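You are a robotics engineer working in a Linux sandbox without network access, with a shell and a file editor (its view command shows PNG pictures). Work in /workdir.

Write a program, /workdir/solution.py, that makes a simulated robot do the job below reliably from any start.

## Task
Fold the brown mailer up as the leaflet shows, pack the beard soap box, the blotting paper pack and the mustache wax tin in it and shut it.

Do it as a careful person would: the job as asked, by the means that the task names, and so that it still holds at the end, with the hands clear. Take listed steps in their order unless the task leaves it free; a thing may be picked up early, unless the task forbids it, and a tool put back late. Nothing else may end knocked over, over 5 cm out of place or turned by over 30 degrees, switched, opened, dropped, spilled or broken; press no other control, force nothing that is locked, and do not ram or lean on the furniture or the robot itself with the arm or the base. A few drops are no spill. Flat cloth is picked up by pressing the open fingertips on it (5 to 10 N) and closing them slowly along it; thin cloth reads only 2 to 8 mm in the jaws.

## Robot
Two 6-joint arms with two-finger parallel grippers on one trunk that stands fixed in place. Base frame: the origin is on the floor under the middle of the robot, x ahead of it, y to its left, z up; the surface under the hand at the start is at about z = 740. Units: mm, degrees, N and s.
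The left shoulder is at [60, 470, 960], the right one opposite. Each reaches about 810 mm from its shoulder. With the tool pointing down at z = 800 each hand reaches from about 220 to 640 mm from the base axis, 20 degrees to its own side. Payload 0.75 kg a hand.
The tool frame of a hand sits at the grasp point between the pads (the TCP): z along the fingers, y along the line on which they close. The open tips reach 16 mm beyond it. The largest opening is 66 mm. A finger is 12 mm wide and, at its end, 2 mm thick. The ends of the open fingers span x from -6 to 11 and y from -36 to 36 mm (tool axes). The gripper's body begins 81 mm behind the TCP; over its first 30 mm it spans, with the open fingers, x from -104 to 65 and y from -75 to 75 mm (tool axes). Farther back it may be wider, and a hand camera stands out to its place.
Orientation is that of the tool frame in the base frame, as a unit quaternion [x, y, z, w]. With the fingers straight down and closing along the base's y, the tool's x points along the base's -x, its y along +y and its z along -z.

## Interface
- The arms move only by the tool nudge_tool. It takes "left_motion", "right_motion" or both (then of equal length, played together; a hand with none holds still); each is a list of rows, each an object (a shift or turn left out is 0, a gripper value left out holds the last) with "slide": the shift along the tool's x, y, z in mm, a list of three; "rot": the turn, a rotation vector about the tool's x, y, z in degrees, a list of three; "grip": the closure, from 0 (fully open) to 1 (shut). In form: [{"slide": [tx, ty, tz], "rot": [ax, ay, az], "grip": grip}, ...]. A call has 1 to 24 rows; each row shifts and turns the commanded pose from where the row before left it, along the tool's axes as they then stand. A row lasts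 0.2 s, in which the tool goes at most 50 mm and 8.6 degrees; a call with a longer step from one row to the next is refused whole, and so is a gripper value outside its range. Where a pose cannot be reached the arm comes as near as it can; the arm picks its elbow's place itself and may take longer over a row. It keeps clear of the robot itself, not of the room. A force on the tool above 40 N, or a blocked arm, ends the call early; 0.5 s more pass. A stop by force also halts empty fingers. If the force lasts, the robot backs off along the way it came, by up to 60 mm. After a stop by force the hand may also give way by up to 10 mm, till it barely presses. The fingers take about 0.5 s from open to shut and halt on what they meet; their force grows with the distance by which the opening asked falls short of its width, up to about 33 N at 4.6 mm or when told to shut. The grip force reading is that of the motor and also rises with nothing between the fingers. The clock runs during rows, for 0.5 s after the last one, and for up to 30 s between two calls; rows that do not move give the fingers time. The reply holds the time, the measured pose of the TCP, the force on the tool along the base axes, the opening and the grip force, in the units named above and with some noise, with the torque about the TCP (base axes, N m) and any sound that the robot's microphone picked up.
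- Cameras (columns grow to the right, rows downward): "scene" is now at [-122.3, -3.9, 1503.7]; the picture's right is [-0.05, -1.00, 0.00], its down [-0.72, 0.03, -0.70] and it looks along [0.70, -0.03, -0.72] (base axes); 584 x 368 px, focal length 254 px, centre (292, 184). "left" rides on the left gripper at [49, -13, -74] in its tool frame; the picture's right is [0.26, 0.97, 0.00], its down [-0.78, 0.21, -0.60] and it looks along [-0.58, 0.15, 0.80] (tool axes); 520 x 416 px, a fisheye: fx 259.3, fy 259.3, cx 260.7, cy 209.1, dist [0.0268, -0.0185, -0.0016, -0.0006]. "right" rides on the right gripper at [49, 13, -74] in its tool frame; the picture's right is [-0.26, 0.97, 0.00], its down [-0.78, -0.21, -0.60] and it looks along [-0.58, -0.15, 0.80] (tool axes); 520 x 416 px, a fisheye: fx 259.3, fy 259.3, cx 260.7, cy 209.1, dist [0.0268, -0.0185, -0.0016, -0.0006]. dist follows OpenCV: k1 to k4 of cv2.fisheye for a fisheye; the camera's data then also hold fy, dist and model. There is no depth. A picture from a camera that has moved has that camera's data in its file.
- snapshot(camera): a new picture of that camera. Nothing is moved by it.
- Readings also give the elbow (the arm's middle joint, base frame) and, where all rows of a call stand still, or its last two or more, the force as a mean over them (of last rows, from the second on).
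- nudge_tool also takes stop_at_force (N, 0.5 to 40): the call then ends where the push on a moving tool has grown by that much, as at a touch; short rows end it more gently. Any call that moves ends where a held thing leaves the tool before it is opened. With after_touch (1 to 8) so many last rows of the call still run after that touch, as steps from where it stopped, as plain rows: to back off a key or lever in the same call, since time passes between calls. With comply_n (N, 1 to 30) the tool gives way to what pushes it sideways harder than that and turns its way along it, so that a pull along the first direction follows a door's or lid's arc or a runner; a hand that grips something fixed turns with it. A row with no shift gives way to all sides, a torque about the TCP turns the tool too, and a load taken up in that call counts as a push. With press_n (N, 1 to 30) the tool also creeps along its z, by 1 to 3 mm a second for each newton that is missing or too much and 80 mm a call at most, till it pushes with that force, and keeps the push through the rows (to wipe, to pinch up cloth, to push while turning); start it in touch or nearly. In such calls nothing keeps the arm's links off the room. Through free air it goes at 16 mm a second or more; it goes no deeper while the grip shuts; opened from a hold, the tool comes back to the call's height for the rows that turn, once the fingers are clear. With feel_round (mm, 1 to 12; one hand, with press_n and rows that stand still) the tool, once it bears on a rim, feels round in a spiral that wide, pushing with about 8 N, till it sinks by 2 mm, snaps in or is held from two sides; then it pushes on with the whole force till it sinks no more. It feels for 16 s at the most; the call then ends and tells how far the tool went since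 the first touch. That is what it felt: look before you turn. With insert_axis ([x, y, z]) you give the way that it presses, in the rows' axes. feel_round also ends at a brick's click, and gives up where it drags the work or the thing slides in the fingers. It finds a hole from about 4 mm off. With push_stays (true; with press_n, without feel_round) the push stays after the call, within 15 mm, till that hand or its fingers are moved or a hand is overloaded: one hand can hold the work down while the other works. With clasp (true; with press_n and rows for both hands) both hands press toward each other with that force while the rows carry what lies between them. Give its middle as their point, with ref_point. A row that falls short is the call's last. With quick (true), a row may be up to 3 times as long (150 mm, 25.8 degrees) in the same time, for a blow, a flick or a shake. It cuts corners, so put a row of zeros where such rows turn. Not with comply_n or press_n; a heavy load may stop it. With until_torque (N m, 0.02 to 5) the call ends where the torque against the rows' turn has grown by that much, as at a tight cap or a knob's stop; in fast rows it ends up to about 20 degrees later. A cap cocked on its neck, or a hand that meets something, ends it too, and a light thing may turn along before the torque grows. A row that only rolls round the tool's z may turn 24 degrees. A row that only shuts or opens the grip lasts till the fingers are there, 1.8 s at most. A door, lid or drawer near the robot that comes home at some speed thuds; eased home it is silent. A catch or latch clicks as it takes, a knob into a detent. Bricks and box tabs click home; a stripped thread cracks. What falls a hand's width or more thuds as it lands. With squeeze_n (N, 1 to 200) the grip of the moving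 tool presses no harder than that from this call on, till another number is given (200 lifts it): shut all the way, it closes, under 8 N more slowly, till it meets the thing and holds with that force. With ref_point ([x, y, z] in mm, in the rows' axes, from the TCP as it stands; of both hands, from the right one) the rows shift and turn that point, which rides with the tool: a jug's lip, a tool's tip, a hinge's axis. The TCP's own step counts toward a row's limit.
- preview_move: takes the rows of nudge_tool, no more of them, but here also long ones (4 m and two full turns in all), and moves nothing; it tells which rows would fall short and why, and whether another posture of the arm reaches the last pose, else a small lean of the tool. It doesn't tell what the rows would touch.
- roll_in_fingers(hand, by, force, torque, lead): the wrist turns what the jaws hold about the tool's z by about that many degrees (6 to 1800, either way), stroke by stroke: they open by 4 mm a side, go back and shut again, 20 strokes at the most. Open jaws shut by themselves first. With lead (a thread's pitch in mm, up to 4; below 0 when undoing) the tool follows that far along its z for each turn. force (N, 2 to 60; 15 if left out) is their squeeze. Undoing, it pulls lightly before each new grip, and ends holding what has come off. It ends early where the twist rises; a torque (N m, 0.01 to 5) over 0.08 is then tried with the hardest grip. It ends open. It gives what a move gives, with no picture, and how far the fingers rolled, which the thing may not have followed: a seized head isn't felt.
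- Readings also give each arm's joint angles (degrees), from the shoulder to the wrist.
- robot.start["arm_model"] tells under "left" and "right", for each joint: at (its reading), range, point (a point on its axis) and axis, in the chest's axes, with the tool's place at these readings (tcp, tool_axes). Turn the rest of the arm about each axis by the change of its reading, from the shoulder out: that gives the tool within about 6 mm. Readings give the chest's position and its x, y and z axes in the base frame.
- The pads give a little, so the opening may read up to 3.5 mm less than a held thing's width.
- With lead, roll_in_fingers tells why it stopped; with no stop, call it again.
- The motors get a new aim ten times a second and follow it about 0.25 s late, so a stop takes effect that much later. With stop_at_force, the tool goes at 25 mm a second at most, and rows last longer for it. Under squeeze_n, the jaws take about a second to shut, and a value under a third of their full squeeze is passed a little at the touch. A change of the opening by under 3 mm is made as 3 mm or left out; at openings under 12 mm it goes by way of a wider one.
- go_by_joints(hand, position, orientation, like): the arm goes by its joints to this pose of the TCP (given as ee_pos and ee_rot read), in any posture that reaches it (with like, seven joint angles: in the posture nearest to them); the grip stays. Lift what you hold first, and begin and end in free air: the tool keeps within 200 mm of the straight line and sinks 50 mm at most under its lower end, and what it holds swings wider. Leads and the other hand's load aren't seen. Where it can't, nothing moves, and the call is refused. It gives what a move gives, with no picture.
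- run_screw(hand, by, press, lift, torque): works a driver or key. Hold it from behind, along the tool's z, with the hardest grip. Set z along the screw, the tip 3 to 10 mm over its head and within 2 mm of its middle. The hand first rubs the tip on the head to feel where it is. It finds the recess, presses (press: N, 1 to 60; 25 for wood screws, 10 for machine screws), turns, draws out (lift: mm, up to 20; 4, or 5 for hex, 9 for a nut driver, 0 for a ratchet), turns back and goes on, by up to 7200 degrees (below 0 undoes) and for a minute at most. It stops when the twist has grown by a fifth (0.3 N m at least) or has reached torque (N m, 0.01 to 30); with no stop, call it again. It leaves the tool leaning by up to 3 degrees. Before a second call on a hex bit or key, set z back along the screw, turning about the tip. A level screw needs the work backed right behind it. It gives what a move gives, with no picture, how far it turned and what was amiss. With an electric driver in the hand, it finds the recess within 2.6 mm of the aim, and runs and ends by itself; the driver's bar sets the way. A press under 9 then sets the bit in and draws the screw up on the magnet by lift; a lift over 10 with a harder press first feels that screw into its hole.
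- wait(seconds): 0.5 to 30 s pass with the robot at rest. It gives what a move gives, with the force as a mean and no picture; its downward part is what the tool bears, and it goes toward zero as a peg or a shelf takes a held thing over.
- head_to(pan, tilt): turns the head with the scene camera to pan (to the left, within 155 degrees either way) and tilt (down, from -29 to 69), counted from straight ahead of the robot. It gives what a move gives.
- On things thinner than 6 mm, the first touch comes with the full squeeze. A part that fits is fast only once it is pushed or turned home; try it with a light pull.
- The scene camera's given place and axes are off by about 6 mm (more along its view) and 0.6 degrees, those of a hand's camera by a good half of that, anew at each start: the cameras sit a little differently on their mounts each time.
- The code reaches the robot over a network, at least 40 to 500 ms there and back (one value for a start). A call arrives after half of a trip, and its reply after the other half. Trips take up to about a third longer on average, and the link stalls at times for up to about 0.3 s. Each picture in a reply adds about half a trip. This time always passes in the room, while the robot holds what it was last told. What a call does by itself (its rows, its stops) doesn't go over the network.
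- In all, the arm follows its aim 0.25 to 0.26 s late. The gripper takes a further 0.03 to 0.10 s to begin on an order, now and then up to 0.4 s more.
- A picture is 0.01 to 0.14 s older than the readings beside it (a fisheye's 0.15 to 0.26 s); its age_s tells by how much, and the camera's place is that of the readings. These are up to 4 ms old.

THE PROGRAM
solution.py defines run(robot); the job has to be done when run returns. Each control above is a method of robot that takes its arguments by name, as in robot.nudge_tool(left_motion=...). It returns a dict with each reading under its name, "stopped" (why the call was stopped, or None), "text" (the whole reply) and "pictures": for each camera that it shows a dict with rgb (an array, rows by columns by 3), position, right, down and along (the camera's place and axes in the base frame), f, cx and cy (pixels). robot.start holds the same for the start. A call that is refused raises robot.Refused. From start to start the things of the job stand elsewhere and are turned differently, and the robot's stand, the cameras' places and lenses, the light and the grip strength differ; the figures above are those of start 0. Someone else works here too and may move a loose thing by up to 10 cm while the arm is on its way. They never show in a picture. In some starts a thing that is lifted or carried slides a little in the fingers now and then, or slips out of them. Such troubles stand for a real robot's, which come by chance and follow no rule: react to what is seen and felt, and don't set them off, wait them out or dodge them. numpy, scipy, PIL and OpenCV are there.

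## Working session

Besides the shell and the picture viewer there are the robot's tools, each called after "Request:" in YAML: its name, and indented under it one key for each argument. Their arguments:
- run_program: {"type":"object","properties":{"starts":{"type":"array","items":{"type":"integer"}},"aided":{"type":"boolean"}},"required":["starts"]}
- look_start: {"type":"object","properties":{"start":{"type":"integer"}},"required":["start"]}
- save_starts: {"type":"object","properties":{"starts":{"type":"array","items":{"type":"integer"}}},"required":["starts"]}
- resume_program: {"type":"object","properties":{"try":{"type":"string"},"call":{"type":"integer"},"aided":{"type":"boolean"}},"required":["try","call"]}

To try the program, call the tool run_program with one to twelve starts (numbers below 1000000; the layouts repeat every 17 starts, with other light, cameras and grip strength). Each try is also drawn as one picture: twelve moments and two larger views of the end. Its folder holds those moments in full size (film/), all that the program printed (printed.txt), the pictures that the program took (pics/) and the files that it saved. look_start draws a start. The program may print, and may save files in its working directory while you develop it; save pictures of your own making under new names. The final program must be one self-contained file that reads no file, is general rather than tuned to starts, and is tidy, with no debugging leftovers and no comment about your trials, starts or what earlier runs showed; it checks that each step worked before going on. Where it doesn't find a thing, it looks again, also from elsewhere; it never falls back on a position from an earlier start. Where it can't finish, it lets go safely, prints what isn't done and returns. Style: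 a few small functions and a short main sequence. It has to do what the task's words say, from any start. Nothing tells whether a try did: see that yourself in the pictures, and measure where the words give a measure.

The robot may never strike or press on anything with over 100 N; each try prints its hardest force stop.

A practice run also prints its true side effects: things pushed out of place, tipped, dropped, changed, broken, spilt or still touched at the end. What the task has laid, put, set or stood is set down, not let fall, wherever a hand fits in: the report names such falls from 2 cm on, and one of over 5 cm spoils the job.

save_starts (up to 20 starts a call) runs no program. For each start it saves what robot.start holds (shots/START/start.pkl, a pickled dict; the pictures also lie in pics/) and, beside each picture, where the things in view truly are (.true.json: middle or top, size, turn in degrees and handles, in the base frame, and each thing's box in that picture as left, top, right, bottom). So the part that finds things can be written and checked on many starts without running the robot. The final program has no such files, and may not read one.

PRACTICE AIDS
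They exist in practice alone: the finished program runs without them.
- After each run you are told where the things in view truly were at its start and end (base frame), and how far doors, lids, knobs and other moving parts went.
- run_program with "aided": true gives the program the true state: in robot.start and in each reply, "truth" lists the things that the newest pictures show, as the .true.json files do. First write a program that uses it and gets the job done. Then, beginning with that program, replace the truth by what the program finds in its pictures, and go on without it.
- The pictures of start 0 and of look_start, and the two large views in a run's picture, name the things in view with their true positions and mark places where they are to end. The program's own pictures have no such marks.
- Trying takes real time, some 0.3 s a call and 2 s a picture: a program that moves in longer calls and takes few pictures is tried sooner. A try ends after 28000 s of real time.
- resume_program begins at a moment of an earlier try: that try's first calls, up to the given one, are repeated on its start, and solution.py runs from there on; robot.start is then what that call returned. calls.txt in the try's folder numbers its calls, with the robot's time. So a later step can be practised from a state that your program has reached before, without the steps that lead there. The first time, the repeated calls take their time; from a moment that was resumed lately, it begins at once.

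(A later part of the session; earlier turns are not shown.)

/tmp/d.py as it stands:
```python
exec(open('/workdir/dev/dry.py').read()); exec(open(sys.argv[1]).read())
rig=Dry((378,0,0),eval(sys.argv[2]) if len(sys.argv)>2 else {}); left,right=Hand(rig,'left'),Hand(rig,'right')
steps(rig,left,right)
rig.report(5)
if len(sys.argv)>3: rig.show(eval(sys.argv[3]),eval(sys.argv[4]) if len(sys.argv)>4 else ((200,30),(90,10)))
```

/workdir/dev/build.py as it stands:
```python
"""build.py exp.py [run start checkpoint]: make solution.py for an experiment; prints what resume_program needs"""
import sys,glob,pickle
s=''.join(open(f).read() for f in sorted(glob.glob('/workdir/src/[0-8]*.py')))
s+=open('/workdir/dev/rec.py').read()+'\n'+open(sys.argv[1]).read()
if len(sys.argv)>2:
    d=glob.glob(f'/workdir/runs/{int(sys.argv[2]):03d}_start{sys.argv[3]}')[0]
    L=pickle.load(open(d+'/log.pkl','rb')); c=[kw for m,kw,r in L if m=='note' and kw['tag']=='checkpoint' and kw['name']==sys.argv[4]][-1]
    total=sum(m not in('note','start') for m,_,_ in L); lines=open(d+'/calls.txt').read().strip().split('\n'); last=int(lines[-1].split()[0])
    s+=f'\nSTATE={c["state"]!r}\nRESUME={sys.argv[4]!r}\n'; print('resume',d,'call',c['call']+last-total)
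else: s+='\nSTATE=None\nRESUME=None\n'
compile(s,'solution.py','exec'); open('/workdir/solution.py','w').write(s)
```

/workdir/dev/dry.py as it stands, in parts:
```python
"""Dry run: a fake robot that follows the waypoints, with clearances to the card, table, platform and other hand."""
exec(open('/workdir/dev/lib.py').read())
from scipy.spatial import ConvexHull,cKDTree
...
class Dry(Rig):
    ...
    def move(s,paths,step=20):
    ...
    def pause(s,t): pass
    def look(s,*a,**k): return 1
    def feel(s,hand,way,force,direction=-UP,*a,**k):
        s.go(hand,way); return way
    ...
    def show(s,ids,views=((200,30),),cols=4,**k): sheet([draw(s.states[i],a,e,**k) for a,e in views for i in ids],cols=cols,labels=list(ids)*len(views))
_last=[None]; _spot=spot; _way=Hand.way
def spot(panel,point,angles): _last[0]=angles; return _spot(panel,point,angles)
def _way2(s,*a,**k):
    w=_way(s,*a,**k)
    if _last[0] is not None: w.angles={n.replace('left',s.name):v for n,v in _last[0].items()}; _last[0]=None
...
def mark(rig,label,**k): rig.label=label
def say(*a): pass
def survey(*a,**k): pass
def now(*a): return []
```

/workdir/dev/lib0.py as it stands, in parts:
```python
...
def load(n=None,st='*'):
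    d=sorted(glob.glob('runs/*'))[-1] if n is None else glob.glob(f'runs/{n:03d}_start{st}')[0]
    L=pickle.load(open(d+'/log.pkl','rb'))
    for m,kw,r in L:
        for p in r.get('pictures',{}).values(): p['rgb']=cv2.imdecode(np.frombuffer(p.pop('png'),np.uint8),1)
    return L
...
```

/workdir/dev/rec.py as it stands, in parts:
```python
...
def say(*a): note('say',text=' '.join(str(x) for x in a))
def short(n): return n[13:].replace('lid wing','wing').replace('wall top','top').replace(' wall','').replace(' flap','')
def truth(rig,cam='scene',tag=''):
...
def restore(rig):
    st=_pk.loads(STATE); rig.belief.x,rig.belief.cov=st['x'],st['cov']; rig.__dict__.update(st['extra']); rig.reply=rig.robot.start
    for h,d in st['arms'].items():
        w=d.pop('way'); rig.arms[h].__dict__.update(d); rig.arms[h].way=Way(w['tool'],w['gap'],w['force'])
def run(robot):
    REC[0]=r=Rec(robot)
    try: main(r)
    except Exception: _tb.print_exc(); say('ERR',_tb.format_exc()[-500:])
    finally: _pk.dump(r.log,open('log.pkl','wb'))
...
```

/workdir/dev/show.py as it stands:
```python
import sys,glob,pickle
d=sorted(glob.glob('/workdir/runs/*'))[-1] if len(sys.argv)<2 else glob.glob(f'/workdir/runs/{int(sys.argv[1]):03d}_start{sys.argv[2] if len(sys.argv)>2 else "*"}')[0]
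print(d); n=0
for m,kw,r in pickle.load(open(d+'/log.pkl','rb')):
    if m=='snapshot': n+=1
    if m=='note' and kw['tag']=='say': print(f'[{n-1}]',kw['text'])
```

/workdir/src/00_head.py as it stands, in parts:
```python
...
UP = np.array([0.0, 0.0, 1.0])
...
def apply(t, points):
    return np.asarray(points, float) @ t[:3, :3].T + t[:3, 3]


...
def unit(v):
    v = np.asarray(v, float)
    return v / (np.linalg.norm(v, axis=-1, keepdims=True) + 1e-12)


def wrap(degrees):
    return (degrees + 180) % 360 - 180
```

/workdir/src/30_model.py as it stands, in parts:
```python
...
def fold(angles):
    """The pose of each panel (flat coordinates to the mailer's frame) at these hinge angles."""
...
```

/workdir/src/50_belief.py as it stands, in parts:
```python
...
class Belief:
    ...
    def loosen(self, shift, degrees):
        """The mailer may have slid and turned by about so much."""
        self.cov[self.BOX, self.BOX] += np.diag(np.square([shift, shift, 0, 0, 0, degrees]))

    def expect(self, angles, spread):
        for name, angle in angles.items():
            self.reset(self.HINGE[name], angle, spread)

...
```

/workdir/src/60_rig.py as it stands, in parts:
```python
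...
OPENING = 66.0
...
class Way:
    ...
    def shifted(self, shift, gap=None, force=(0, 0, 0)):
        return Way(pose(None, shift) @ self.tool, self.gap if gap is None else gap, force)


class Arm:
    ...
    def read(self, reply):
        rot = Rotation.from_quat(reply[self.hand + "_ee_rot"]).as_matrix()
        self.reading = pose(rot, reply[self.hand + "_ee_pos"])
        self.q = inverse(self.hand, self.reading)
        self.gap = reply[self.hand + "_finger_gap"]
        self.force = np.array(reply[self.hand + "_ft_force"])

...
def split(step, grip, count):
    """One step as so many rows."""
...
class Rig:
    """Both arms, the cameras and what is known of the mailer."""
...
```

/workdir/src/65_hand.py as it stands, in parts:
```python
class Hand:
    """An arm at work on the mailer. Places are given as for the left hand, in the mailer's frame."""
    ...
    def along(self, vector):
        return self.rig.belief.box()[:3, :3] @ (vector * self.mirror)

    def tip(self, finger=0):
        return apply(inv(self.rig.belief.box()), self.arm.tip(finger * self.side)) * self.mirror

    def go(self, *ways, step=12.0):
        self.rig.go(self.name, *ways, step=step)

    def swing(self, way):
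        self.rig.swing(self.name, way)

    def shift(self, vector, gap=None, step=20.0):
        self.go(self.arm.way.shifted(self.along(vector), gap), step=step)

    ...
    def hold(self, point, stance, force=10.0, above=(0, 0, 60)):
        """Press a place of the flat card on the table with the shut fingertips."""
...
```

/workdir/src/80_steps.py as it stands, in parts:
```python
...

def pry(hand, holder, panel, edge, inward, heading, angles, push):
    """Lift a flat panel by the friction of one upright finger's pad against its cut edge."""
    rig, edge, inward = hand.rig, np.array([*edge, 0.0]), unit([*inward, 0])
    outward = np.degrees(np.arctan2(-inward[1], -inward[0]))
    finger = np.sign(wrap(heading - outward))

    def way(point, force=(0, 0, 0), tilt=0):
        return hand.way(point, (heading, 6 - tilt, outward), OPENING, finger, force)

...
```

View /workdir/start0/pics/000_scene.png

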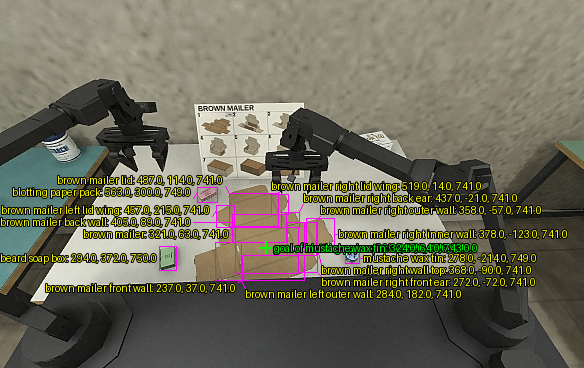

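```bash
cd /workdir; for r in 10 11 12 13 14 15 16 17; do python3 dev/show.py $r 15 2>/dev/null | cut -c1-150 | head -22; done | head -130
```

```text
/workdir/runs/010_start15
/workdir/runs/011_start15
[0] TRUTH at 190 {'left inner wall': 35.4, 'left wall top': 22.6, 'left outer wall': 2.0} [([319.0, -5.0, 741.0], 4.0, 0)]
[0]  left tip [  3.9 190.5  41.7] want [  0. 190.  40.] gap 0.0 F [0.3, 3.0, -1.5] []
[1] TRUTH released {'left inner wall': 16.3, 'left wall top': 9.5, 'left outer wall': 0.8} [([319.0, -5.0, 741.0], 4.0, 0)]
[2] TRUTH at 165 {'left inner wall': 32.7, 'left wall top': 21.9, 'left outer wall': 21.8} [([319.0, -5.0, 741.0], 4.0, 0)]
[2]  left tip [  3.4 166.6  50.1] want [  0. 165.  50.] gap 0.0 F [0.0, 2.6, -1.8] []
[3] TRUTH released {'left inner wall': 16.8, 'left wall top': 9.7, 'left outer wall': 7.1} [([319.0, -5.0, 741.0], 4.0, 0)]
[4] TRUTH at 140 {'left inner wall': 19.5, 'left wall top': 13.3, 'left outer wall': 51.5} [([319.0, -5.0, 741.0], 4.0, 0)]
[4]  left tip [  2.9 140.5  60.8] want [  0. 140.  60.] gap 0.0 F [0.6, 2.1, -2.1] []
[5] TRUTH released {'left inner wall': 16.8, 'left wall top': 9.7, 'left outer wall': 22.7} [([319.0, -5.0, 741.0], 4.0, 0)]
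[6] TRUTH at 115 {'left wall top': 12.2, 'left inner wall': 17.9, 'left outer wall': 74.5} [([319.0, -5.0, 741.0], 4.0, 0)]
[6]  left tip [  2.9 114.4  71.6] want [  0. 115.  70.] gap 0.0 F [0.7, 1.6, -2.1] []
[7] TRUTH released {'left inner wall': 16.9, 'left wall top': 9.8, 'left outer wall': 35.0} [([319.0, -5.0, 741.0], 4.0, 0)]
[8] TRUTH at 90 {'left wall top': 9.9, 'left inner wall': 16.9, 'left outer wall': 92.7} [([319.0, -5.0, 741.0], 4.0, 0)]
[8]  left tip [ 2.4 88.3 78.9] want [ 0. 90. 75.] gap 0.0 F [-0.2, 1.4, -1.4] []
[9] TRUTH released {'left wall top': 18.0, 'left inner wall': 16.8, 'left outer wall': 49.2} [([319.0, -5.0, 741.0], 4.0, 0)]
[10] TRUTH at 65 {'left wall top': 0.6, 'left inner wall': 16.6, 'left outer wall': 112.9} [([321.0, -7.0, 741.0], 3.0, 0)]
[10]  left tip [ 1.7 65.2 69.4] want [ 0. 65. 70.] gap 0.0 F [-1.3, 2.3, 0.5] []
[11] TRUTH released {'left wall top': 0.6, 'left outer wall': 68.0, 'left inner wall': 16.5} [([321.0, -7.0, 741.0], 3.0, 0)]
/workdir/runs/012_start15
[0] TRUTH released {'left wall top': 0.6, 'left outer wall': 56.8, 'left inner wall': 16.5} [([321.0, -7.0, 741.0], 3.0, 0)]
[1] TRUTH held 0.5 {'left wall top': 0.6, 'left outer wall': 113.5, 'left inner wall': 16.5} [([321.0, -7.0, 741.0], 3.0, 0)]
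[2] TRUTH released {'left wall top': 0.6, 'left outer wall': 61.9, 'left inner wall': 16.4} [([321.0, -7.0, 741.0], 3.0, 0)]
[3] TRUTH held 10 {'left wall top': 0.6, 'left outer wall': 114.7, 'left inner wall': 16.4} [([321.0, -7.0, 741.0], 3.0, 0)]
[4] TRUTH released {'left wall top': 0.6, 'left outer wall': 66.2, 'left inner wall': 16.4} [([321.0, -7.0, 741.0], 3.0, 0)]
[5] TRUTH held 30 {'left outer wall': 115.4, 'left inner wall': 16.3} [([322.0, -6.0, 741.0], 3.0, 0)]
[6] TRUTH released {'left outer wall': 66.8, 'left inner wall': 16.3} [([322.0, -6.0, 741.0], 3.0, 0)]
[7] TRUTH held 30 {'left outer wall': 116.4, 'left inner wall': 16.3} [([322.0, -6.0, 741.0], 3.0, 0)]
[8] TRUTH released {'left outer wall': 67.4, 'left inner wall': 16.2} [([322.0, -6.0, 741.0], 3.0, 0)]
[9] TRUTH 30 s later {'left outer wall': 67.4, 'left inner wall': 16.2} [([322.0, -6.0, 741.0], 3.0, 0)]
[10] TRUTH held 5 {'left outer wall': 132.2, 'left inner wall': 16.2} [([322.0, -6.0, 741.0], 3.0, 0)]
[10]  left tip [ 1.8 62.2 40.3] want [ 0.  62.2 40.2] gap 0.0 F [-1.5, 2.7, 1.4] []
[11] TRUTH released {'left outer wall': 77.0, 'left inner wall': 16.2} [([322.0, -5.0, 741.0], 3.0, 0)]
[12] TRUTH held 5 {'left outer wall': 141.9, 'left inner wall': 16.2} [([324.0, -7.0, 741.0], 3.0, 0)]
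[12]  left tip [ 3.5 55.7 33. ] want [ 0.  52.8 31.1] gap 0.0 F [-6.4, 14.0, 11.7] []
[13] TRUTH released {'left outer wall': 83.9, 'left inner wall': 16.2} [([325.0, -6.0, 741.0], 3.0, 0)]
/workdir/runs/013_start15
[0] TRUTH start {'left inner wall': 16.2, 'left outer wall': 83.9} [([325.0, -6.0, 741.0], 3.0, 0)]
[1] TRUTH held 80 {'left inner wall': 16.0, 'left outer wall': 73.9} [([325.0, -6.0, 741.0], 3.0, 0)]
[1]  left tip [ -0.5 110.2 109.5] want [ -0.  110.1 108.7] gap 66.0 F [2.7, -2.0, -1.3] []
[2] TRUTH released {'left inner wall': 15.9, 'left outer wall': 73.8} [([325.0, -6.0, 741.0], 3.0, 0)]
[3] TRUTH held 70 {'left inner wall': 15.0, 'left outer wall': 65.0} [([325.0, -6.0, 741.0], 3.0, 0)]
[3]  left tip [ -1.  127.8 105.8] want [ -0.  128.7 104.1] gap 66.0 F [2.5, -2.8, -0.3] []
[4] TRUTH released {'left inner wall': 15.0, 'left outer wall': 65.8} [([325.0, -6.0, 741.0], 3.0, 0)]
[5] TRUTH held 55 {'left inner wall': 13.7, 'left wall top': -0.7, 'left outer wall': 50.3} [([325.0, -6.0, 741.0], 3.0, 0)]
[5]  left tip [ -2.2 154.3  91.4] want [ -0.  154.5  91.3] gap 66.0 F [0.8, -0.2, 0.7] []
[6] TRUTH released {'left inner wall': 13.7, 'left wall top': -0.7, 'left outer wall': 65.7} [([325.0, -5.0, 741.0], 3.0, 0)]
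[7] TRUTH held 35 {'left inner wall': 12.3, 'left wall top': -1.8, 'left outer wall': 30.5} [([325.0, -5.0, 741.0], 3.0, 0)]
[7]  left tip [ -1.6 181.4  63.1] want [ -0.  182.   64.7] gap 66.0 F [0.7, -0.3, 0.9] []
[8] TRUTH released {'left inner wall': 13.8, 'left outer wall': 65.6} [([325.0, -5.0, 741.0], 3.0, 0)]
/workdir/runs/014_start15
[0] T dragged  | box 301 -3 742 2 0 bel [290.   0.   0.] F [ 0  0 -2] [ 0  0 -2]
[3] 0.9702797202797203 0.725 0.8133704735376045
[4] T looked  | box 301 -3 742 2 0 bel [300.9  -1.5   2.5] F [ 0  0 -2] [ 0  0 -2]
[5] T pried  | box 300 1 741 2 0 bel [300.9  -1.5   2.5] F [ 2 -1 -1] [-3 -2  8]
[6] T under  | box 300 1 741 2 0 bel [300.9  -1.5   2.5] F [-3  1  1] [-2 -3  8]
[7] T lifted  | box 300 1 741 2 0 bel [300.9  -1.5   2.5] F [ 1 -1 -2] [-1 -2  8]
[8] T released  | box 300 0 741 3 0 bel [300.9  -1.5   2.5] F [ 1 -2 -3] [ 1  2 -1]
/workdir/runs/015_start15
[0] 0.8614864864864865
[1] T above  | box 303 0 741 2 0 bel [301.6   2.    2.2] F [1 0 1] [-2 -4  7]
[1] [228.   93.4   2.1]
[2] T down  | box 303 1 741 2 0 bel [301.6   2.    2.2] F [-3  2  5] [-1 -3  9]
[2] [219.2  94.6   2.1]
[3] T poke  | box 303 1 741 2 0 bel [301.6   2.    2.2] F [ 8 -1 -1] [-1 -4 10]
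[3] [218.1  95.5   2.3] [220.   93.    5.2]
[4] T t0.02  | box 302 2 741 2 0 bel [301.6   2.    2.2] F [ 9  0 -2] [-2 -4  9]
[4] [217.7  95.6   4. ] [219.9  93.    7.7]
[5] T t0.04  | box 302 2 741 2 0 bel [301.6   2.    2.2] F [ 9  0 -3] [-2 -4  8]
[5] [217.5  95.6   8.2] [219.7  93.   11.5]
[6] T t0.07 back 2 | box 301 2 741 2 0 bel [301.6   2.    2.2] F [ 8  1 -2] [-3 -5 10]
[6] [216.8  96.8  11.1] [219.5  93.   15.3]
[7] T t0.1 back 2 | box 301 2 741 2 0 bel [301.6   2.    2.2] F [ 7  0 -2] [-1 -4  9]
[7] [215.4  96.9  23.4] [218.   93.   27.8]
[8] T t0.2 back 5 lid 4 | box 301 2 741 2 0 bel [301.6   2.    2.2] F [ 8  1 -2] [-2 -4  9]
/workdir/runs/016_start15
[-1] [213.   96.8  35.8] [215.4  93.   40.2]
[0] T t0.3 back 8 lid 6 Lwing 2 | box 301 2 741 2 0 bel [301.6   2.    2.2] F [ 8  0 -2] [-3 -4  9]
[0] [209.9  96.7  48.2] [211.9  93.   52.4]
[1] T t0.4 back 11 lid 9 Lwing 3 | box 301 2 741 2 0 bel [301.6   2.    2.2] F [ 8  0 -2] [-3 -5 10]
[1] [188.   80.   58.1] [207.4  93.   64.1]
[2] T t0.5  | box 301 2 741 2 0 bel [301.6   2.    2.2] F [ 3 -3 -2] [-2 -3  8]
[2] [185.4  81.7  69.8] [202.   93.   75.5]
[3] T t0.6  | box 301 2 741 2 0 bel [301.6   2.    2.2] F [ 4 -2 -2] [-1 -2  9]
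[3] [180.2  83.1  80.8] [195.6  93.   86.4]
[4] T t0.7  | box 301 2 741 2 0 bel [301.6   2.    2.2] F [ 3 -2 -2] [-1 -3  8]
[4] [170.5  85.6  95.5] [184.6  93.  101.6]
[5] T t0.85  | box 301 2 741 2 0 bel [301.6   2.    2.2] F [ 4 -2 -2] [-1 -3  8]
[5] [158.8  86.6 109.1] [171.8  93.  115.3]
[6] T t1  | box 301 2 741 2 0 bel [301.6   2.    2.2] F [ 2 -2 -1] [-1 -3  8]
[7] T off  | box 301 2 741 2 0 bel [301.6   2.    2.2] F [ 0 -1 -2] [-2 -2  8]
/workdir/runs/017_start15
[0] TRY (110, 27, 70) 7 share 0.81 level 2.4 tip [215.2  98.9   2.4] F [ 9.   0.6 -1.9]
[0] [[2.4, 1.7], [5.2, 4.0], [8.1, 6.6], [10.1, 8.8], [13.3, 10.8], [16.4, 12.4], [21.1, 12.5], [27.7, 12.6], [34.1, 12.6]]
[1] T end back 8 | box 294 2 741 3 0 bel [300.2   4.1   2.4] F [ 0  0 -2] [-3 -2  7]
```

```bash
cd /workdir; cat > dev/series.py <<'EOF'
"""series.py run start names(comma) [from_label to_label]: the true hinge angles after each call"""
exec(open('/workdir/dev/lib.py').read())
def short(n): return n[13:].replace('lid wing','wing').replace('wall top','top').replace(' wall','').replace(' flap','')
L=load(int(sys.argv[1]),sys.argv[2]); names=sys.argv[3].split(','); last=None; on=len(sys.argv)<5 or sys.argv[4]=='-'; out=[]
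for m,kw,r in L:
    if m=='note':
        if kw['tag']=='state':
            on=on or kw['label']==sys.argv[4]
            if on: out.append('\n<'+kw['label']+'>')
            if len(sys.argv)>5 and kw['label']==sys.argv[5]: break
        continue
    d={short(x['name']):x['now'] for x in r.get('truth') or [] if 'now' in x}; v='/'.join(f'{d[n]:.0f}' if n in d else '-' for n in names)
    if v!=last and on: out.append(v)
    last=v
print(' '.join(out))
EOF
for r in 19 20 21 22 23; do echo run $r; python3 dev/series.py $r 15 "back,lid,tuck,left wing"; done; cat dev/e11.py
```

```text
run 19
-/-/-/- -0/-/-/- -0/-0/-0/0 0/-0/0/0 0/-/-/0 
<pry left wing> 
<pried> 0/-0/0/0 0/-0/-/0 0/-/-/- 
<lifted> 0/-0/0/0 0/-/-/0 0/-/-/- 
<released> -/-/-/- 
<drag378> 
<bench> 0/-/-/- -/-/-/- -0/-/-/0 -0/-/-/- 
<over> -0/-0/-/0 -0/-/-/0 
<back>
run 20
0/-/-/0 0/-0/0/0 6/5/0/3 0/-0/0/0 0/-0/0/-0 0/-0/0/0 -0/0/0/0 -0/-/0/0 -0/0/0/0 0/0/0/0 6/5/0/3 10/10/0/6 0/-0/0/0 0/-0/-/0 0/-0/0/0 0/-0/0/-0 6/6/0/4 0/-0/0/0 0/-0/-/0 0/-0/0/0 7/6/0/3 0/-0/0/1 0/-0/0/-0 
<end>
run 21
0/-/-/0 0/-0/0/0 2/1/0/1 0/-0/0/1 2/2/0/1 4/4/0/2 7/5/0/3 8/6/0/4 10/8/0/5 0/-0/0/1
run 22
0/-/-/0 0/-0/0/0 0/-0/0/-0 3/2/0/3 7/6/0/3 9/8/0/3 12/10/0/3 14/12/0/3 17/13/0/3 0/-0/0/1 0/-0/0/-0 5/2/0/-0 9/6/0/0 11/7/0/3 13/9/0/3 15/12/0/4 17/13/0/5 2/0/-0/1 0/-1/1/-0 0/-1/0/-0 6/1/0/0 9/4/0/1 12/6/0/3 1/-1/0/1 0/-0/0/-0 1/-0/0/-0 6/2/0/1 9/6/0/4 10/9/0/5 12/11/0/7 14/14/0/8 16/16/0/10 1/-0/1/-0 1/-0/-/-0 0/-0/1/-0 -0/-0/1/-0 1/-0/1/-0 0/-0/1/-0 5/4/1/-0 9/7/1/0 11/9/1/1 13/11/1/1 15/13/1/1 18/15/1/2 2/0/1/1 0/-0/1/-0 0/-0/1/0 1/-0/1/0 
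<end>
run 23
-/-/-/- -0/-/-/- -0/-0/-/0 -0/-0/-0/0 0/-0/-0/-0 12/18/-0/7 -0/11/-/0 
<pry left wing> -0/12/-/0 
<pried> -0/-/-/0 -0/12/-0/0 -0/10/-0/0 19/41/1/0 58/42/1/0 59/42/1/0 
<lifted> 29/21/1/0 28/-/-/0 27/-/-/0 
<released> 27/-/-/- -/-/-/- 25/-/-/- 
<drag378> -/-/-/0 
<bench> -/-/-/- -/-/1/0 25/19/1/0 25/-/-/- 
<over> -/19/1/0 25/-/-/0 
<back>
def attempt(rig,hand,panel,edge,inward,stance,finger,angles,push,step=5,rise=.6,ts=(.16,.3,.38,.46,.54,.62),follow=0,holder=None):
    edge,inward=np.array([*edge,0.]),unit([*inward,0])
    def way(p,f=(0,0,0),R=np.eye(3)):
        w=hand.way(p,stance,OPENING,finger,f); B=rig.belief.box()[:3,:3]
        return at(B@R@B.T@w.tool[:3,:3],apply(rig.belief.box(),p),OPENING,finger,w.force)
    outside=edge-7*inward
    hand.swing(way(outside+40*UP)); hand.go(way(outside+20*UP)); rig.belief.loosen(3,1); s=rig.look(hand.name)
    hand.go(way(outside+8*UP)); rig.feel(hand.name,way(outside+4*UP),2.0); level=(hand.tip(finger)[2]+rise)*UP; a0=now(rig,*angles)
    hand.go(way(edge+level),way(edge+level,push*inward),step=2); t0=hand.tip(finger); out=[]
    for t in ts:
        part={k:v*t for k,v in angles.items()}; radial=fold(part)[panel][:3,:3]@inward
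        R=fold({k:v*follow for k,v in part.items()})[panel][:3,:3]
        hand.go(way(spot(panel,edge,part)+level,push*radial,R),step=step); a=now(rig,*angles); out.append((a[0],round(float(hand.tip(finger)[1]),1)))
        if a[0]<1.5: break
    say('TRY',stance,push,follow,'a0',a0,'level',level[2].round(1),'tip',t0,out)
    hand.shift(-25*radial,step=10); hand.shift(15*UP); r=now(rig,*angles)[0]
    if r>.25:
        p=edge+12*inward; hand.go(way(p+70*UP),way(p+4*UP,-3*UP)); rig.pause(4); hand.go(way(p+40*UP)); say('residual',r,now(rig,*angles))
def main(robot):
    rig=Rig(robot); restore(rig); left,right=Hand(rig,'left'),Hand(rig,'right'); A={'back':32,'lid':20}
    rig.press('right',16)
    for stance,push,follow in (((110,4.5,20),6,0),((110,4.5,20),6,1),((110,4.5,20),3,1),((110,27,70),11,0),((110,12,20),6,1)):
        attempt(rig,left,'left wing',(218,99),(-.94,-.34),stance,1,A,push,follow=follow)
    mark(rig,'end')
```

```bash
cd /workdir; python3 - <<'EOF'
s=open('src/80_steps.py').read()
i=s.index('def pry(')
s=s[:i]+'''def braced(holder, force):
    """The holding hand's waypoint, set against a push on the mailer."""
    return holder.arm.way.shifted(0 * UP, force=holder.arm.way.force[2] * UP - 0.55 * force * (1, 1, 0))


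def pry(hand, holder, panel, edge, inward, heading, hinge, angle, push):
    """Lift a flat panel by the friction of one upright finger's pad against its cut edge."""
    rig, edge, inward = hand.rig, np.array([*edge, 0.0]), unit([*inward, 0])
    outward = np.degrees(np.arctan2(-inward[1], -inward[0]))
    finger = np.sign(wrap(heading - outward))

    def way(point, force=0.0, tilt=0):
        return hand.way(point, (heading, 6 - tilt, outward), OPENING, finger, force * inward)

    outside = edge - 4.5 * inward
    hand.swing(way(outside + 60 * UP))
    hand.go(way(outside + 25 * UP))
    rig.belief.loosen(3, 1)
    rig.look(hand.name)
    hand.go(way(outside + 9 * UP))
    rig.feel(hand.name, way(outside + 4 * UP), 2.0)
    level = (hand.tip(finger)[2] + 0.6) * UP
    hand.go(way(edge + level), way(edge + level, 2), step=2)
    for a in (0, 4, 8, 12, 17, 23, 30, 40, angle):
        force = np.interp(a, (20, 50), (push, 0.55 * push))
        w = way(hand.spot(panel, edge, {hinge: a}) + level - np.interp(a, (20, 40), (0, 4)) * UP, force, max(0, a - 30))
        rig.move({hand.name: [w], holder.name: [braced(holder, w.force)]}, step=2)
        say(a, now(rig, hinge, panel, 'lid'), hand.tip(finger), hand.arm.force, holder.arm.force)
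    rig.pause(3)
    mark(rig, 'pry ' + hinge)
    back = way(hand.spot(panel, edge, {hinge: 0.5 * angle}) - 5 * inward)
    rig.move({hand.name: [back], holder.name: [braced(holder, back.force)]}, step=5)
    hand.shift((0, 0, 40))
    rig.belief.expect({hinge: released(angle)}, 6)
    rig.belief.loosen(4, 1.5)


def released(angle):
    """Where a crease comes to rest after it has been folded so far."""
    return 0.63 * angle - 7


def push(hand, holder, ways, step=8.0):
    hand.rig.move({hand.name: ways, holder.name: [braced(holder, w.force) for w in ways]}, step)


def behind_lid(hand, back, force=1.7):
    angles = {"back": back, "lid": 12 if force else 0}
    stance = np.interp(back, (40, 130), (90, 160)), np.interp(back, (10, 30), (50, 80)), 90
    normal = fold(angles)["lid"][:3, 2]
    return hand.way(hand.spot("tuck", (240, 62, -10), angles), stance, force=force * normal)


def raise_back(rig, left, right):
    right.hold((-20, 10), (180, 45, 90), 15)
    pry(left, right, "left back ear", (116.6, 106), (-1, 0), -90, "back", 50, 11)
    left.shift((-20, 110, 20))
    survey(rig, "left")
    mark(rig, 'pried')
    a = rig.belief.angles()["back"] - 5
    left.swing(behind_lid(left, a, 0).shifted(left.along((0, 100, 20))))
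    left.go(behind_lid(left, a, 0).shifted(left.along((0, 40, 0))), behind_lid(left, a, 0))
    mark(rig, 'under')
    push(left, right, [behind_lid(left, a) for a in (30, 45, 60, 75, 90, 100)])
    rig.pause(3)
    mark(rig, 'lifted')
    push(left, right, [behind_lid(left, a, 0) for a in (85, 70, 55, 45)])
    right.shift((0, 60, 50))
    rig.belief.expect({"back": released(100), "lid": 1}, 5)
    rig.belief.loosen(4, 2)
    survey(rig)
    mark(rig, 'released')
    right.hold((-106, 70), (180, 48, 105), 15)
    push(left, right, [behind_lid(left, a) for a in (55, 70, 85, 100, 115, 130, 140, 148)])
    rig.pause(6)
    mark(rig, 'over')
    push(left, right, [behind_lid(left, a, 0) for a in (135, 120, 105, 90, 75)])
    left.shift((0, 100, 0))
    right.shift((0, 60, 50))
    rig.belief.expect({"back": 87, "lid": 3}, 6)
    rig.belief.loosen(6, 3)
    survey(rig)
    mark(rig, 'back')
'''
open('src/80_steps.py','w').write(s)
s=open('src/65_hand.py').read()
i=s.index('\n\ndef spot(')
s=s[:i]+'''
    def spot(self, panel, point, angles):
        """Where a point of a panel, given in the flat blank, lies at these hinge angles."""
        return apply(fold(angles)[panel], point)
'''
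open('src/65_hand.py','w').write(s)
s=open('dev/dry.py').read()
s=s.replace("_last=[None]; _spot=spot; _way=Hand.way\ndef spot(panel,point,angles): _last[0]=angles; return _spot(panel,point,angles)","_last=[None]; _spot=Hand.spot; _way=Hand.way\ndef _spot2(s,panel,point,angles): _last[0]=angles; return _spot(s,panel,point,angles)\nHand.spot=_spot2")
open('dev/dry.py','w').write(s)
EOF
cp /tmp/d.py dev/d.py
cat > dev/e12.py <<'EOF'
def steps(rig,left,right):
    raise_back(rig,left,right)
def main(robot):
    rig=Rig(robot); restore(rig); left,right=Hand(rig,'left'),Hand(rig,'right'); steps(rig,left,right)
EOF
time python3 dev/d.py dev/e12.py
```

```text
 [0-139] l: reach 564 roll -14..4 bend 48..81 twist 28..146 r: reach 434 roll 1..87 bend 30..80 twist -31..25
     l:tip-/Lback ear 0@135, l:tip-/Lwing 3@139, l:f-/Lwing 4@138
pry back [140-165] l: reach 560 roll -9..4 bend 52..79 twist 120..141 r: reach 434 roll 87..87 bend 30..30 twist -31..-31
     l:tip-/Lback ear 0@140, l:tip-/Lwing 0@144, l:f-/Lwing 2@143
pried [166-245] l: reach 595 roll 4..71 bend 64..69 twist -110..117
     l:tip+/tuck 0@245, l:f+/tuck 0@244, l:tip-/tuck 0@244, l:f-/tuck 0@244, l:f-/lid 3@245
under [246-282] l: reach 591 roll 72..109 bend 63..67 twist -118..-97 r: reach 434 roll 87..87 bend 30..30 twist -31..-31
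     l:f-/lid 1@262, l:tip+/tuck 0@246, l:f+/tuck 0@246, l:tip-/tuck 0@246, l:f-/tuck 0@246, l:f-/Lwing 4@256, r:d405/Rwing 0@264, r:d405/lid 0@267, r:d405/Rback ear 3@276, r:motor/Rwing 0@276, r:motor/lid 0@277, l:f+/lid 5@282, r:wrist/Rwing 0@281
lifted [283-319] l: reach 551 roll 92..108 bend 63..67 twist -115..-97 r: reach 434 roll 81..87 bend 30..34 twist -31..-30
     l:f+/lid 3@286, l:tip+/tuck 2@283, l:f+/tuck 0@309, l:tip-/tuck 0@285, l:f-/tuck 0@283, r:motor/lid 0@283, r:d405/Rback ear 3@287, r:d405/Rwing 0@285, r:motor/Rwing 0@283, r:wrist/Rwing 0@283, r:d405/lid 0@287, l:tip+/lid 5@286, l:f-/lid 1@301, l:tip-/lid 5@287, l:f-/Lwing 5@307
released [320-393] l: reach 545 roll 92..130 bend 63..73 twist -115..-91 r: reach 385 roll 85..151 bend 24..33 twist -94..-33
     l:f-/tuck 0@354, l:f-/lid 2@355, l:tip-/tuck 0@365, l:tip-/lid 5@356, l:f+/tuck 0@382, l:tip+/tuck 1@383, l:f+/lid 3@376, r:d405/Rwing 3@377, r:f+/Rwing 2@393
over [394-449] l: reach 475 roll 91..129 bend 63..74 twist -106..-88 r: reach 307 roll 138..151 bend 32..33 twist -94..-87
     l:tip+/tuck 1@396, l:f+/tuck 0@394, l:f-/tuck 0@411, r:f+/Rwing 4@394, l:tip-/tuck 0@417, l:f+/lid 3@411, r:d405/Rwing 2@408, l:f-/lid 5@424
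real	0m5.563s
user	0m5.481s
sys	0m0.212s
```

```bash
cd /workdir; sed -i 's/right.hold((-20, 10), (180, 45, 90), 15)/right.hold((-32, 0), (0, 45, 90), 15)/; s/(30, 45, 60, 75, 90, 100)/(30, 45, 60, 75, 85, 95)/; s/released(100)/released(95)/; s/right.hold((-106, 70), (180, 48, 105), 15)/right.hold((-108, 76), (165, 48, 108), 15)/' src/80_steps.py; python3 dev/d.py dev/e12.py {} "[60,139,280,400]" "((200,30),(90,10))"; python3 dev/build.py dev/e12.py 19 15 bench
```

```text
 [0-148] l: reach 564 roll -14..4 bend 48..81 twist 28..146 r: reach 429 roll 1..90 bend 28..80 twist 27..163
     l:tip-/Lback ear 0@144, l:tip-/Lwing 3@148, l:f-/Lwing 4@147
pry back [149-174] l: reach 560 roll -9..4 bend 52..79 twist 120..141 r: reach 429 roll 90..90 bend 28..28 twist 148..148
     l:tip-/Lback ear 0@149, l:tip-/Lwing 0@153, l:f-/Lwing 2@152
pried [175-254] l: reach 595 roll 4..71 bend 64..69 twist -110..117
     l:tip+/tuck 0@254, l:f+/tuck 0@253, l:tip-/tuck 0@253, l:f-/tuck 0@253, l:f-/lid 3@254
under [255-290] l: reach 591 roll 72..107 bend 63..67 twist -118..-98 r: reach 429 roll 90..90 bend 28..28 twist 148..148
     l:f-/lid 1@271, l:tip+/tuck 0@255, l:f+/tuck 0@255, l:tip-/tuck 0@255, l:f-/tuck 0@255, l:f-/Lwing 4@265
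lifted [291-325] l: reach 551 roll 92..106 bend 63..67 twist -115..-98 r: reach 429 roll 85..90 bend 28..32 twist 147..148
     l:tip+/tuck 3@291, l:f+/tuck 0@315, l:tip-/tuck 0@293, l:f-/tuck 0@291, l:f+/lid 5@294, l:f-/lid 1@307, l:f-/Lwing 5@313
released [326-454] l: reach 545 roll 92..130 bend 63..73 twist -115..-91 r: reach 381 roll 86..158 bend 23..33 twist -115..145
     r:eye/platform 3@404, l:f-/tuck 0@414, l:f-/lid 2@416, l:tip-/tuck 0@426, l:tip-/lid 5@417, l:f+/tuck 0@443, l:tip+/tuck 1@444, l:f+/lid 3@437
over [455-510] l: reach 475 roll 91..129 bend 63..74 twist -106..-88 r: reach 299 roll 145..158 bend 32..33 twist -115..-108
     l:tip+/tuck 1@457, l:f+/tuck 0@455, l:f-/tuck 0@472, l:tip-/tuck 0@478, l:f+/lid 3@472, l:f-/lid 5@485, r:eye/platform 3@501
resume /workdir/runs/019_start15 call 122
```

View /tmp/a.png

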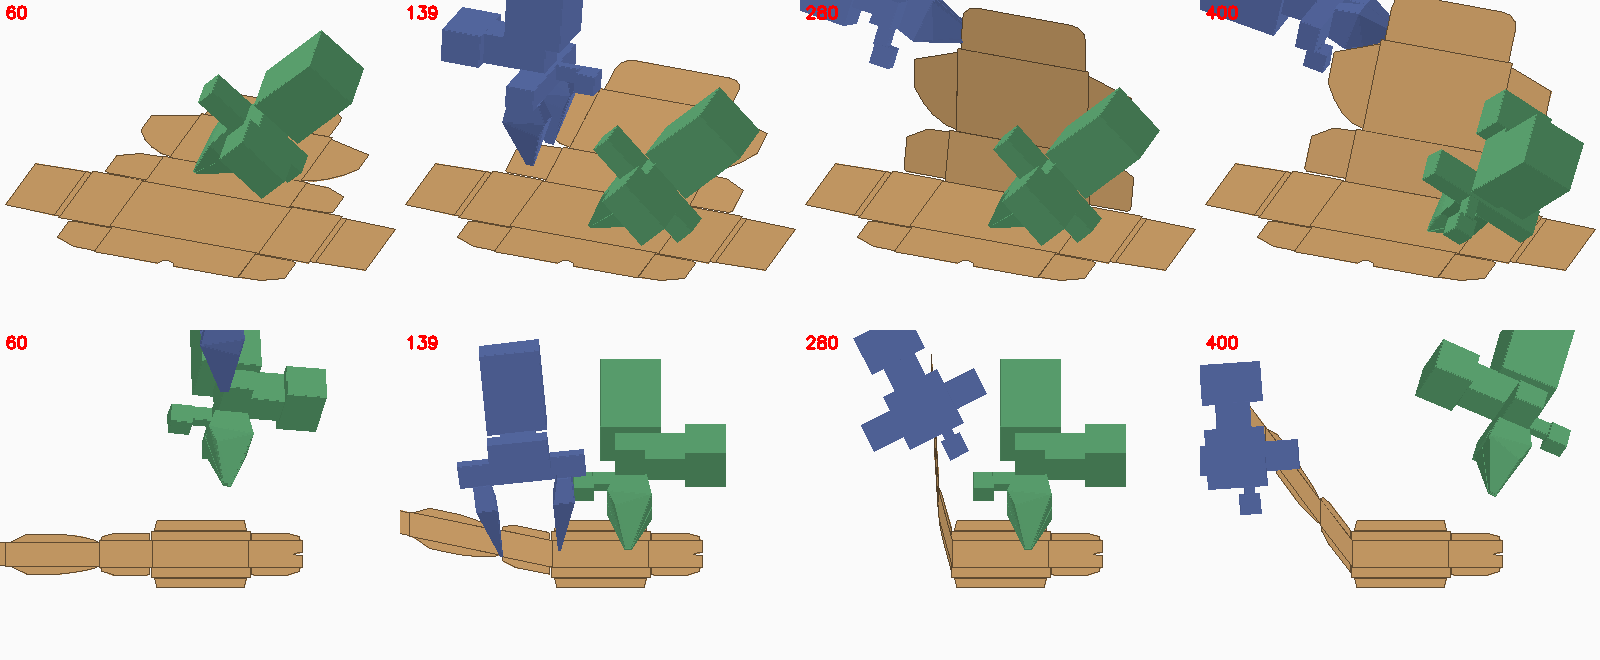

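```bash
cd /workdir; sed -i 's/right.hold((-108, 76), (165, 48, 108), 15)/right.hold((-108, 80), (180, 48, 100), 15)/' src/80_steps.py; python3 dev/d.py dev/e12.py | tail -4; python3 dev/build.py dev/e12.py 19 15 bench
```

```text
released [326-445] l: reach 545 roll 92..130 bend 63..73 twist -115..-91 r: reach 381 roll 85..141 bend 27..34 twist -86..145
     l:f-/tuck 0@405, l:f-/lid 2@407, l:tip-/tuck 0@417, l:tip-/lid 5@408, l:f+/tuck 0@434, l:tip+/tuck 1@435, l:f+/lid 3@428, r:f+/Rwing 3@445
over [446-501] l: reach 475 roll 91..129 bend 63..74 twist -106..-88 r: reach 304 roll 127..141 bend 34..34 twist -86..-79
     l:tip+/tuck 1@448, l:f+/tuck 0@446, l:f-/tuck 0@463, r:f+/Rwing 5@446, l:tip-/tuck 0@469, l:f+/lid 3@463, l:f-/lid 5@476
resume /workdir/runs/019_start15 call 122
```

Request:
resume_program:
  try: "019_start15"
  call: 122
  aided: true

```text
start 15: the program ran to its end; ended at 262 s after 45 calls; force stops 1, the hardest at 40 N; side effects: worder box is still touched; picture: runs/024_start15/film.png
truly, at the start (base frame, mm): brown mailer middle [318.0, -7.0, 741.0], turned -86.0 degrees; beard soap box middle [407.0, 363.0, 750.0], turned -117.0 degrees; brown mailer inside top [322.0, -7.0, 743.0], turned -86.0 degrees; blotting paper pack middle [553.0, 312.0, 749.0], turned 105.0 degrees; mustache wax tin middle [384.0, -289.0, 749.0], turned -163.0 degrees; brown mailer left inner wall middle [305.0, 186.0, 741.0], turned to 0.0 degrees (shut 90.0, open 0.0); brown mailer left wall top middle [307.0, 152.0, 741.0], turned to 0.0 degrees (shut 90.0, open 0.0); brown mailer right front ear middle [239.0, -128.0, 741.0], turned to -0.0 degrees (shut 90.0, open 0.0); brown mailer right outer wall middle [326.0, -132.0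, 741.0], turned to -0.0 degrees (shut 90.0, open 0.0); brown mailer left back ear middle [397.0, 113.0, 741.0], turned to 0.0 degrees (shut 90.0, open 0.0); brown mailer front wall middle [230.0, -13.0, 741.0], turned to 0.0 degrees (shut 90.0, open 0.0); brown mailer left outer wall middle [309.0, 117.0, 741.0], turned to -0.0 degrees (shut 90.0, open 0.0); brown mailer right wall top middle [328.0, -167.0, 741.0], turned to 0.0 degrees (shut 90.0, open 0.0); brown mailer right inner wall middle [331.0, -201.0, 741.0], turned to 0.0 degrees (shut 90.0, open 0.0); brown mailer right back ear middle [412.0, -116.0, 741.0], turned to 0.0 degrees (shut 90.0, open 0.0); brown mailer left lid wing middle [485.0, 109.0, 741.0], turned to 0.0 degrees (shut 90.0, open 0.0)
truly, at the end (base frame, mm): brown mailer middle [370.0, -4.0, 741.0], turned -86.0 degrees; beard soap box middle [407.0, 363.0, 750.0], turned -117.0 degrees; brown mailer inside top [374.0, -3.0, 743.0], turned -86.0 degrees; blotting paper pack middle [553.0, 312.0, 749.0], turned 105.0 degrees; mustache wax tin middle [384.0, -289.0, 749.0], turned -163.0 degrees; brown mailer front wall middle [282.0, -9.0, 742.0], turned to 0.2 degrees (shut 90.0, open 0.0); brown mailer left lid wing middle [538.0, 113.0, 742.0], turned to 0.4 degrees (shut 90.0, open 0.0); brown mailer back wall middle [458.0, 2.0, 741.0], turned to -0.0 degrees (shut 90.0, open 0.0); brown mailer right outer wall middle [378.0, -128.0, 742.0], turned to 0.2 degrees (shut 90.0, open 0.0); brown mailer right front ear middle [291.0, -124.0, 742.0], turned to 0.2 degrees (shut 90.0, open 0.0); brown mailer left outer wall middle [362.0, 121.0, 742.0], turned to 0.0 degrees (shut 90.0, open 0.0); brown mailer left front ear middle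 [276.0, 106.0, 742.0], turned to 0.1 degrees (shut 90.0, open 0.0); brown mailer right wall top middle [380.0, -163.0, 742.0], turned to 0.4 degrees (shut 90.0, open 0.0); brown mailer right back ear middle [464.0, -113.0, 742.0], turned to 0.2 degrees (shut 90.0, open 0.0); brown mailer tuck flap middle [627.0, 13.0, 742.0], turned to -0.1 degrees (shut 90.0, open 0.0); brown mailer left back ear middle [449.0, 117.0, 742.0], turned to 0.5 degrees (shut 90.0, open 0.0)
truly, parts that move: brown mailer left inner wall turns from 90 (shut) to 0 (open) degrees: 0 at the start, 0 to 0 on the way, -0 at the end; brown mailer left wall top turns from 90 (shut) to 0 (open) degrees: 0 at the start, 0 to 0.4 on the way, 0.3 at the end; brown mailer right front ear turns from 90 (shut) to 0 (open) degrees: -0 at the start, -0 to 0.2 on the way, 0.2 at the end; brown mailer right outer wall turns from 90 (shut) to 0 (open) degrees: -0 at the start, -0 to 0.3 on the way, 0.2 at the end; brown mailer left back ear turns from 90 (shut) to 0 (open) degrees: 0 at the start, 0 to 5.1 on the way, 0.5 at the end; brown mailer front wall turns from 90 (shut) to 0 (open) degrees: 0 at the start, 0 to 0.2 on the way, 0.2 at the end; brown mailer left outer wall turns from 90 (shut) to 0 (open) degrees: -0 at the start, -0 to -0 on the way, 0 at the end; brown mailer right wall top turns from 90 (shut) to 0 (open) degrees: 0 at the start, 0 to 0.5 on the way, 0.4 at the end
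Traceback (most recent call last):
  File "solution.py", line 944, in run
    try: main(r)
         ~~~~^^^
  File "solution.py", line 964, in main
    rig=Rig(robot); restore(rig); left,right=Hand(rig,'left'),Hand(rig,'right'); steps(rig,left,right)
                                                                                 ~~~~~^^^^^^^^^^^^^^^^
  File "solution.py", line 962, in steps
    raise_back(rig,left,right)
    ~~~~~~~~~~^^^^^^^^^^^^^^^^
  File "solution.py", line 862, in raise_back
    left.go(behind_lid(left, a, 0).shifted(left.along((0, 40, 0))), behind_lid(left, a, 0))
    ~~~~~~~^^^^^^^^^^^^^^^^^^^^^^^^^^^^^^^^^^^^^^^^^^^^^^^^^^^^^^^^^^^^^^^^^^^^^^^^^^^^^^^^
  File "solution.py", line 731, in go
    self.rig.go(self.name, *ways, step=step)
    ~~~~~~~~~~~^^^^^^^^^^^^^^^^^^^^^^^^^^^^^
  File "solution.py", line 642, in go
    self.move({hand: list(ways)}, step)
    ~~~~~~~~~^^^^^^^^^^^^^^^^^^^^^^^^^^
  File "solution.py", line 913, in _move
    try: _mv(s,paths,*a,**k)
         ~~~^^^^^^^^^^^^^^^^
  File "solution.py", line 633, in move
    raise Unfinished(f"a move was stopped: {self.reply['stopped']}")
<run_path>.Unfinished: a move was stopped: stopped in row 3 (left hand): the force on the tool passed its limit at 40 N (the readings are from after the stop); the commanded pose is now the measured one
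```

```bash
cd /workdir; python3 dev/show.py
```

```text
/workdir/runs/024_start15
[0] 0 [-0.0, -0.0, 0.0] [112.2 110.3  -0.3] [14.5  0.4  0.7] [-9.3 -2.5 16.2]
[0] 4 [-0.0, 0.0, 0.0] [108.6 111.4   0.1] [10.9  0.9 -1.3] [-7.9 -2.3 12.8]
[0] 8 [0.1, 0.4, -0.0] [106.7 112.8   0.4] [10.5  1.3 -2.5] [-7.3 -2.1 13.6]
[0] 12 [2.8, 1.4, -0.0] [105.4 113.5   3.3] [10.5  2.2 -3.1] [-7.1 -1.7 13.2]
[0] 17 [6.8, 5.1, -0.0] [105.  113.5   8.1] [10.5  1.7 -3.9] [-7.8 -2.  13.3]
[0] 23 [-0.0, 0.6, 0.3] [73.4 83.  14.3] [ 3.7 -4.  -0.9] [-3.8  0.4 10.1]
[0] 30 [-0.0, 0.6, 0.2] [73.1 84.2 18.7] [ 3.7 -4.3 -2.5] [-3.4  3.1 10.1]
[0] 40 [-0.0, 0.6, None] [75.6 92.4 26.4] [ 3.  -3.1 -1.5] [-3.   0.8 10.2]
[0] 50 [-0.0, 0.5, None] [74.9 96.9 34.4] [ 2.6 -2.7 -0.8] [-0.4  4.   9.2]
[1] T pry back  | box 371 -3 741 4 0 bel [372.6  -0.6   0.2] F [ 2 -2 -2] [-1  3  9]
[3] shares 0.94 0.79
[4] T pried  | box 370 -3 741 4 0 bel [369.9  -1.5   3.8] F [ 4 -2  0] [ 2  0 10]
[4] ERR 2, in go
    self.move({hand: list(ways)}, step)
    ~~~~~~~~~^^^^^^^^^^^^^^^^^^^^^^^^^^
  File "solution.py", line 913, in _move
    try: _mv(s,paths,*a,**k)
         ~~~^^^^^^^^^^^^^^^^
  File "solution.py", line 633, in move
    raise Unfinished(f"a move was stopped: {self.reply['stopped']}")
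<run_path>.Unfinished: a move was stopped: stopped in row 3 (left hand): the force on the tool passed its limit at 40 N (the readings are from after the stop); the commanded pose is now the measured one
```

```bash
cd /workdir; sed -i 's/right.hold((-32, 0), (0, 45, 90), 15)/right.hold((-42, -105), (0, 45, 105), 15)/' src/80_steps.py; python3 - <<'EOF'
s=open('/workdir/src/80_steps.py').read()
s=s.replace('''    a = rig.belief.angles()["back"] - 5
''','''    a = rig.belief.angles()["back"] - 5
    assert a > 8
''')
open('/workdir/src/80_steps.py','w').write(s)
s=open('/workdir/dev/rec.py').read()
s=s.replace("except Exception: _tb.print_exc(); say('ERR',_tb.format_exc()[-500:])","except Exception as e: say('ERR',[f'{f.name}:{f.lineno}' for f in _tb.extract_tb(e.__traceback__)][1:],repr(e)[:200])")
open('/workdir/dev/rec.py','w').write(s)
EOF
python3 dev/d.py dev/e12.py | head -8; python3 dev/build.py dev/e12.py 19 15 bench
```

```text
 [0-159] l: reach 564 roll -14..4 bend 48..81 twist 28..146 r: reach 491 roll 1..75 bend 10..80 twist -179..177
     l:tip-/Lback ear 0@155, l:tip-/Lwing 3@159, l:f-/Lwing 4@158, l:rail/other+25 -10@159, r:rail/other+25 -10@159, l:f+/other+25 3@159, r:f-/other+25 3@159
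pry back [160-185] l: reach 560 roll -9..4 bend 52..79 twist 120..141 r: reach 491 roll 75..75 bend 10..10 twist 170..170
     l:tip-/Lback ear 0@160, l:tip-/Lwing 0@164, l:f-/Lwing 2@163, l:rail/other+25 2@160, r:rail/other+25 1@160
pried [186-265] l: reach 595 roll 4..71 bend 64..69 twist -110..117
     l:tip+/tuck 0@265, l:f+/tuck 0@264, l:tip-/tuck 0@264, l:f-/tuck 0@264, l:f-/lid 3@265
under [266-301] l: reach 591 roll 72..107 bend 63..67 twist -118..-98 r: reach 491 roll 75..75 bend 10..10 twist 170..170
     l:f-/lid 1@282, l:tip+/tuck 0@266, l:f+/tuck 0@266, l:tip-/tuck 0@266, l:f-/tuck 0@266, l:f-/Lwing 4@276
resume /workdir/runs/019_start15 call 122
```

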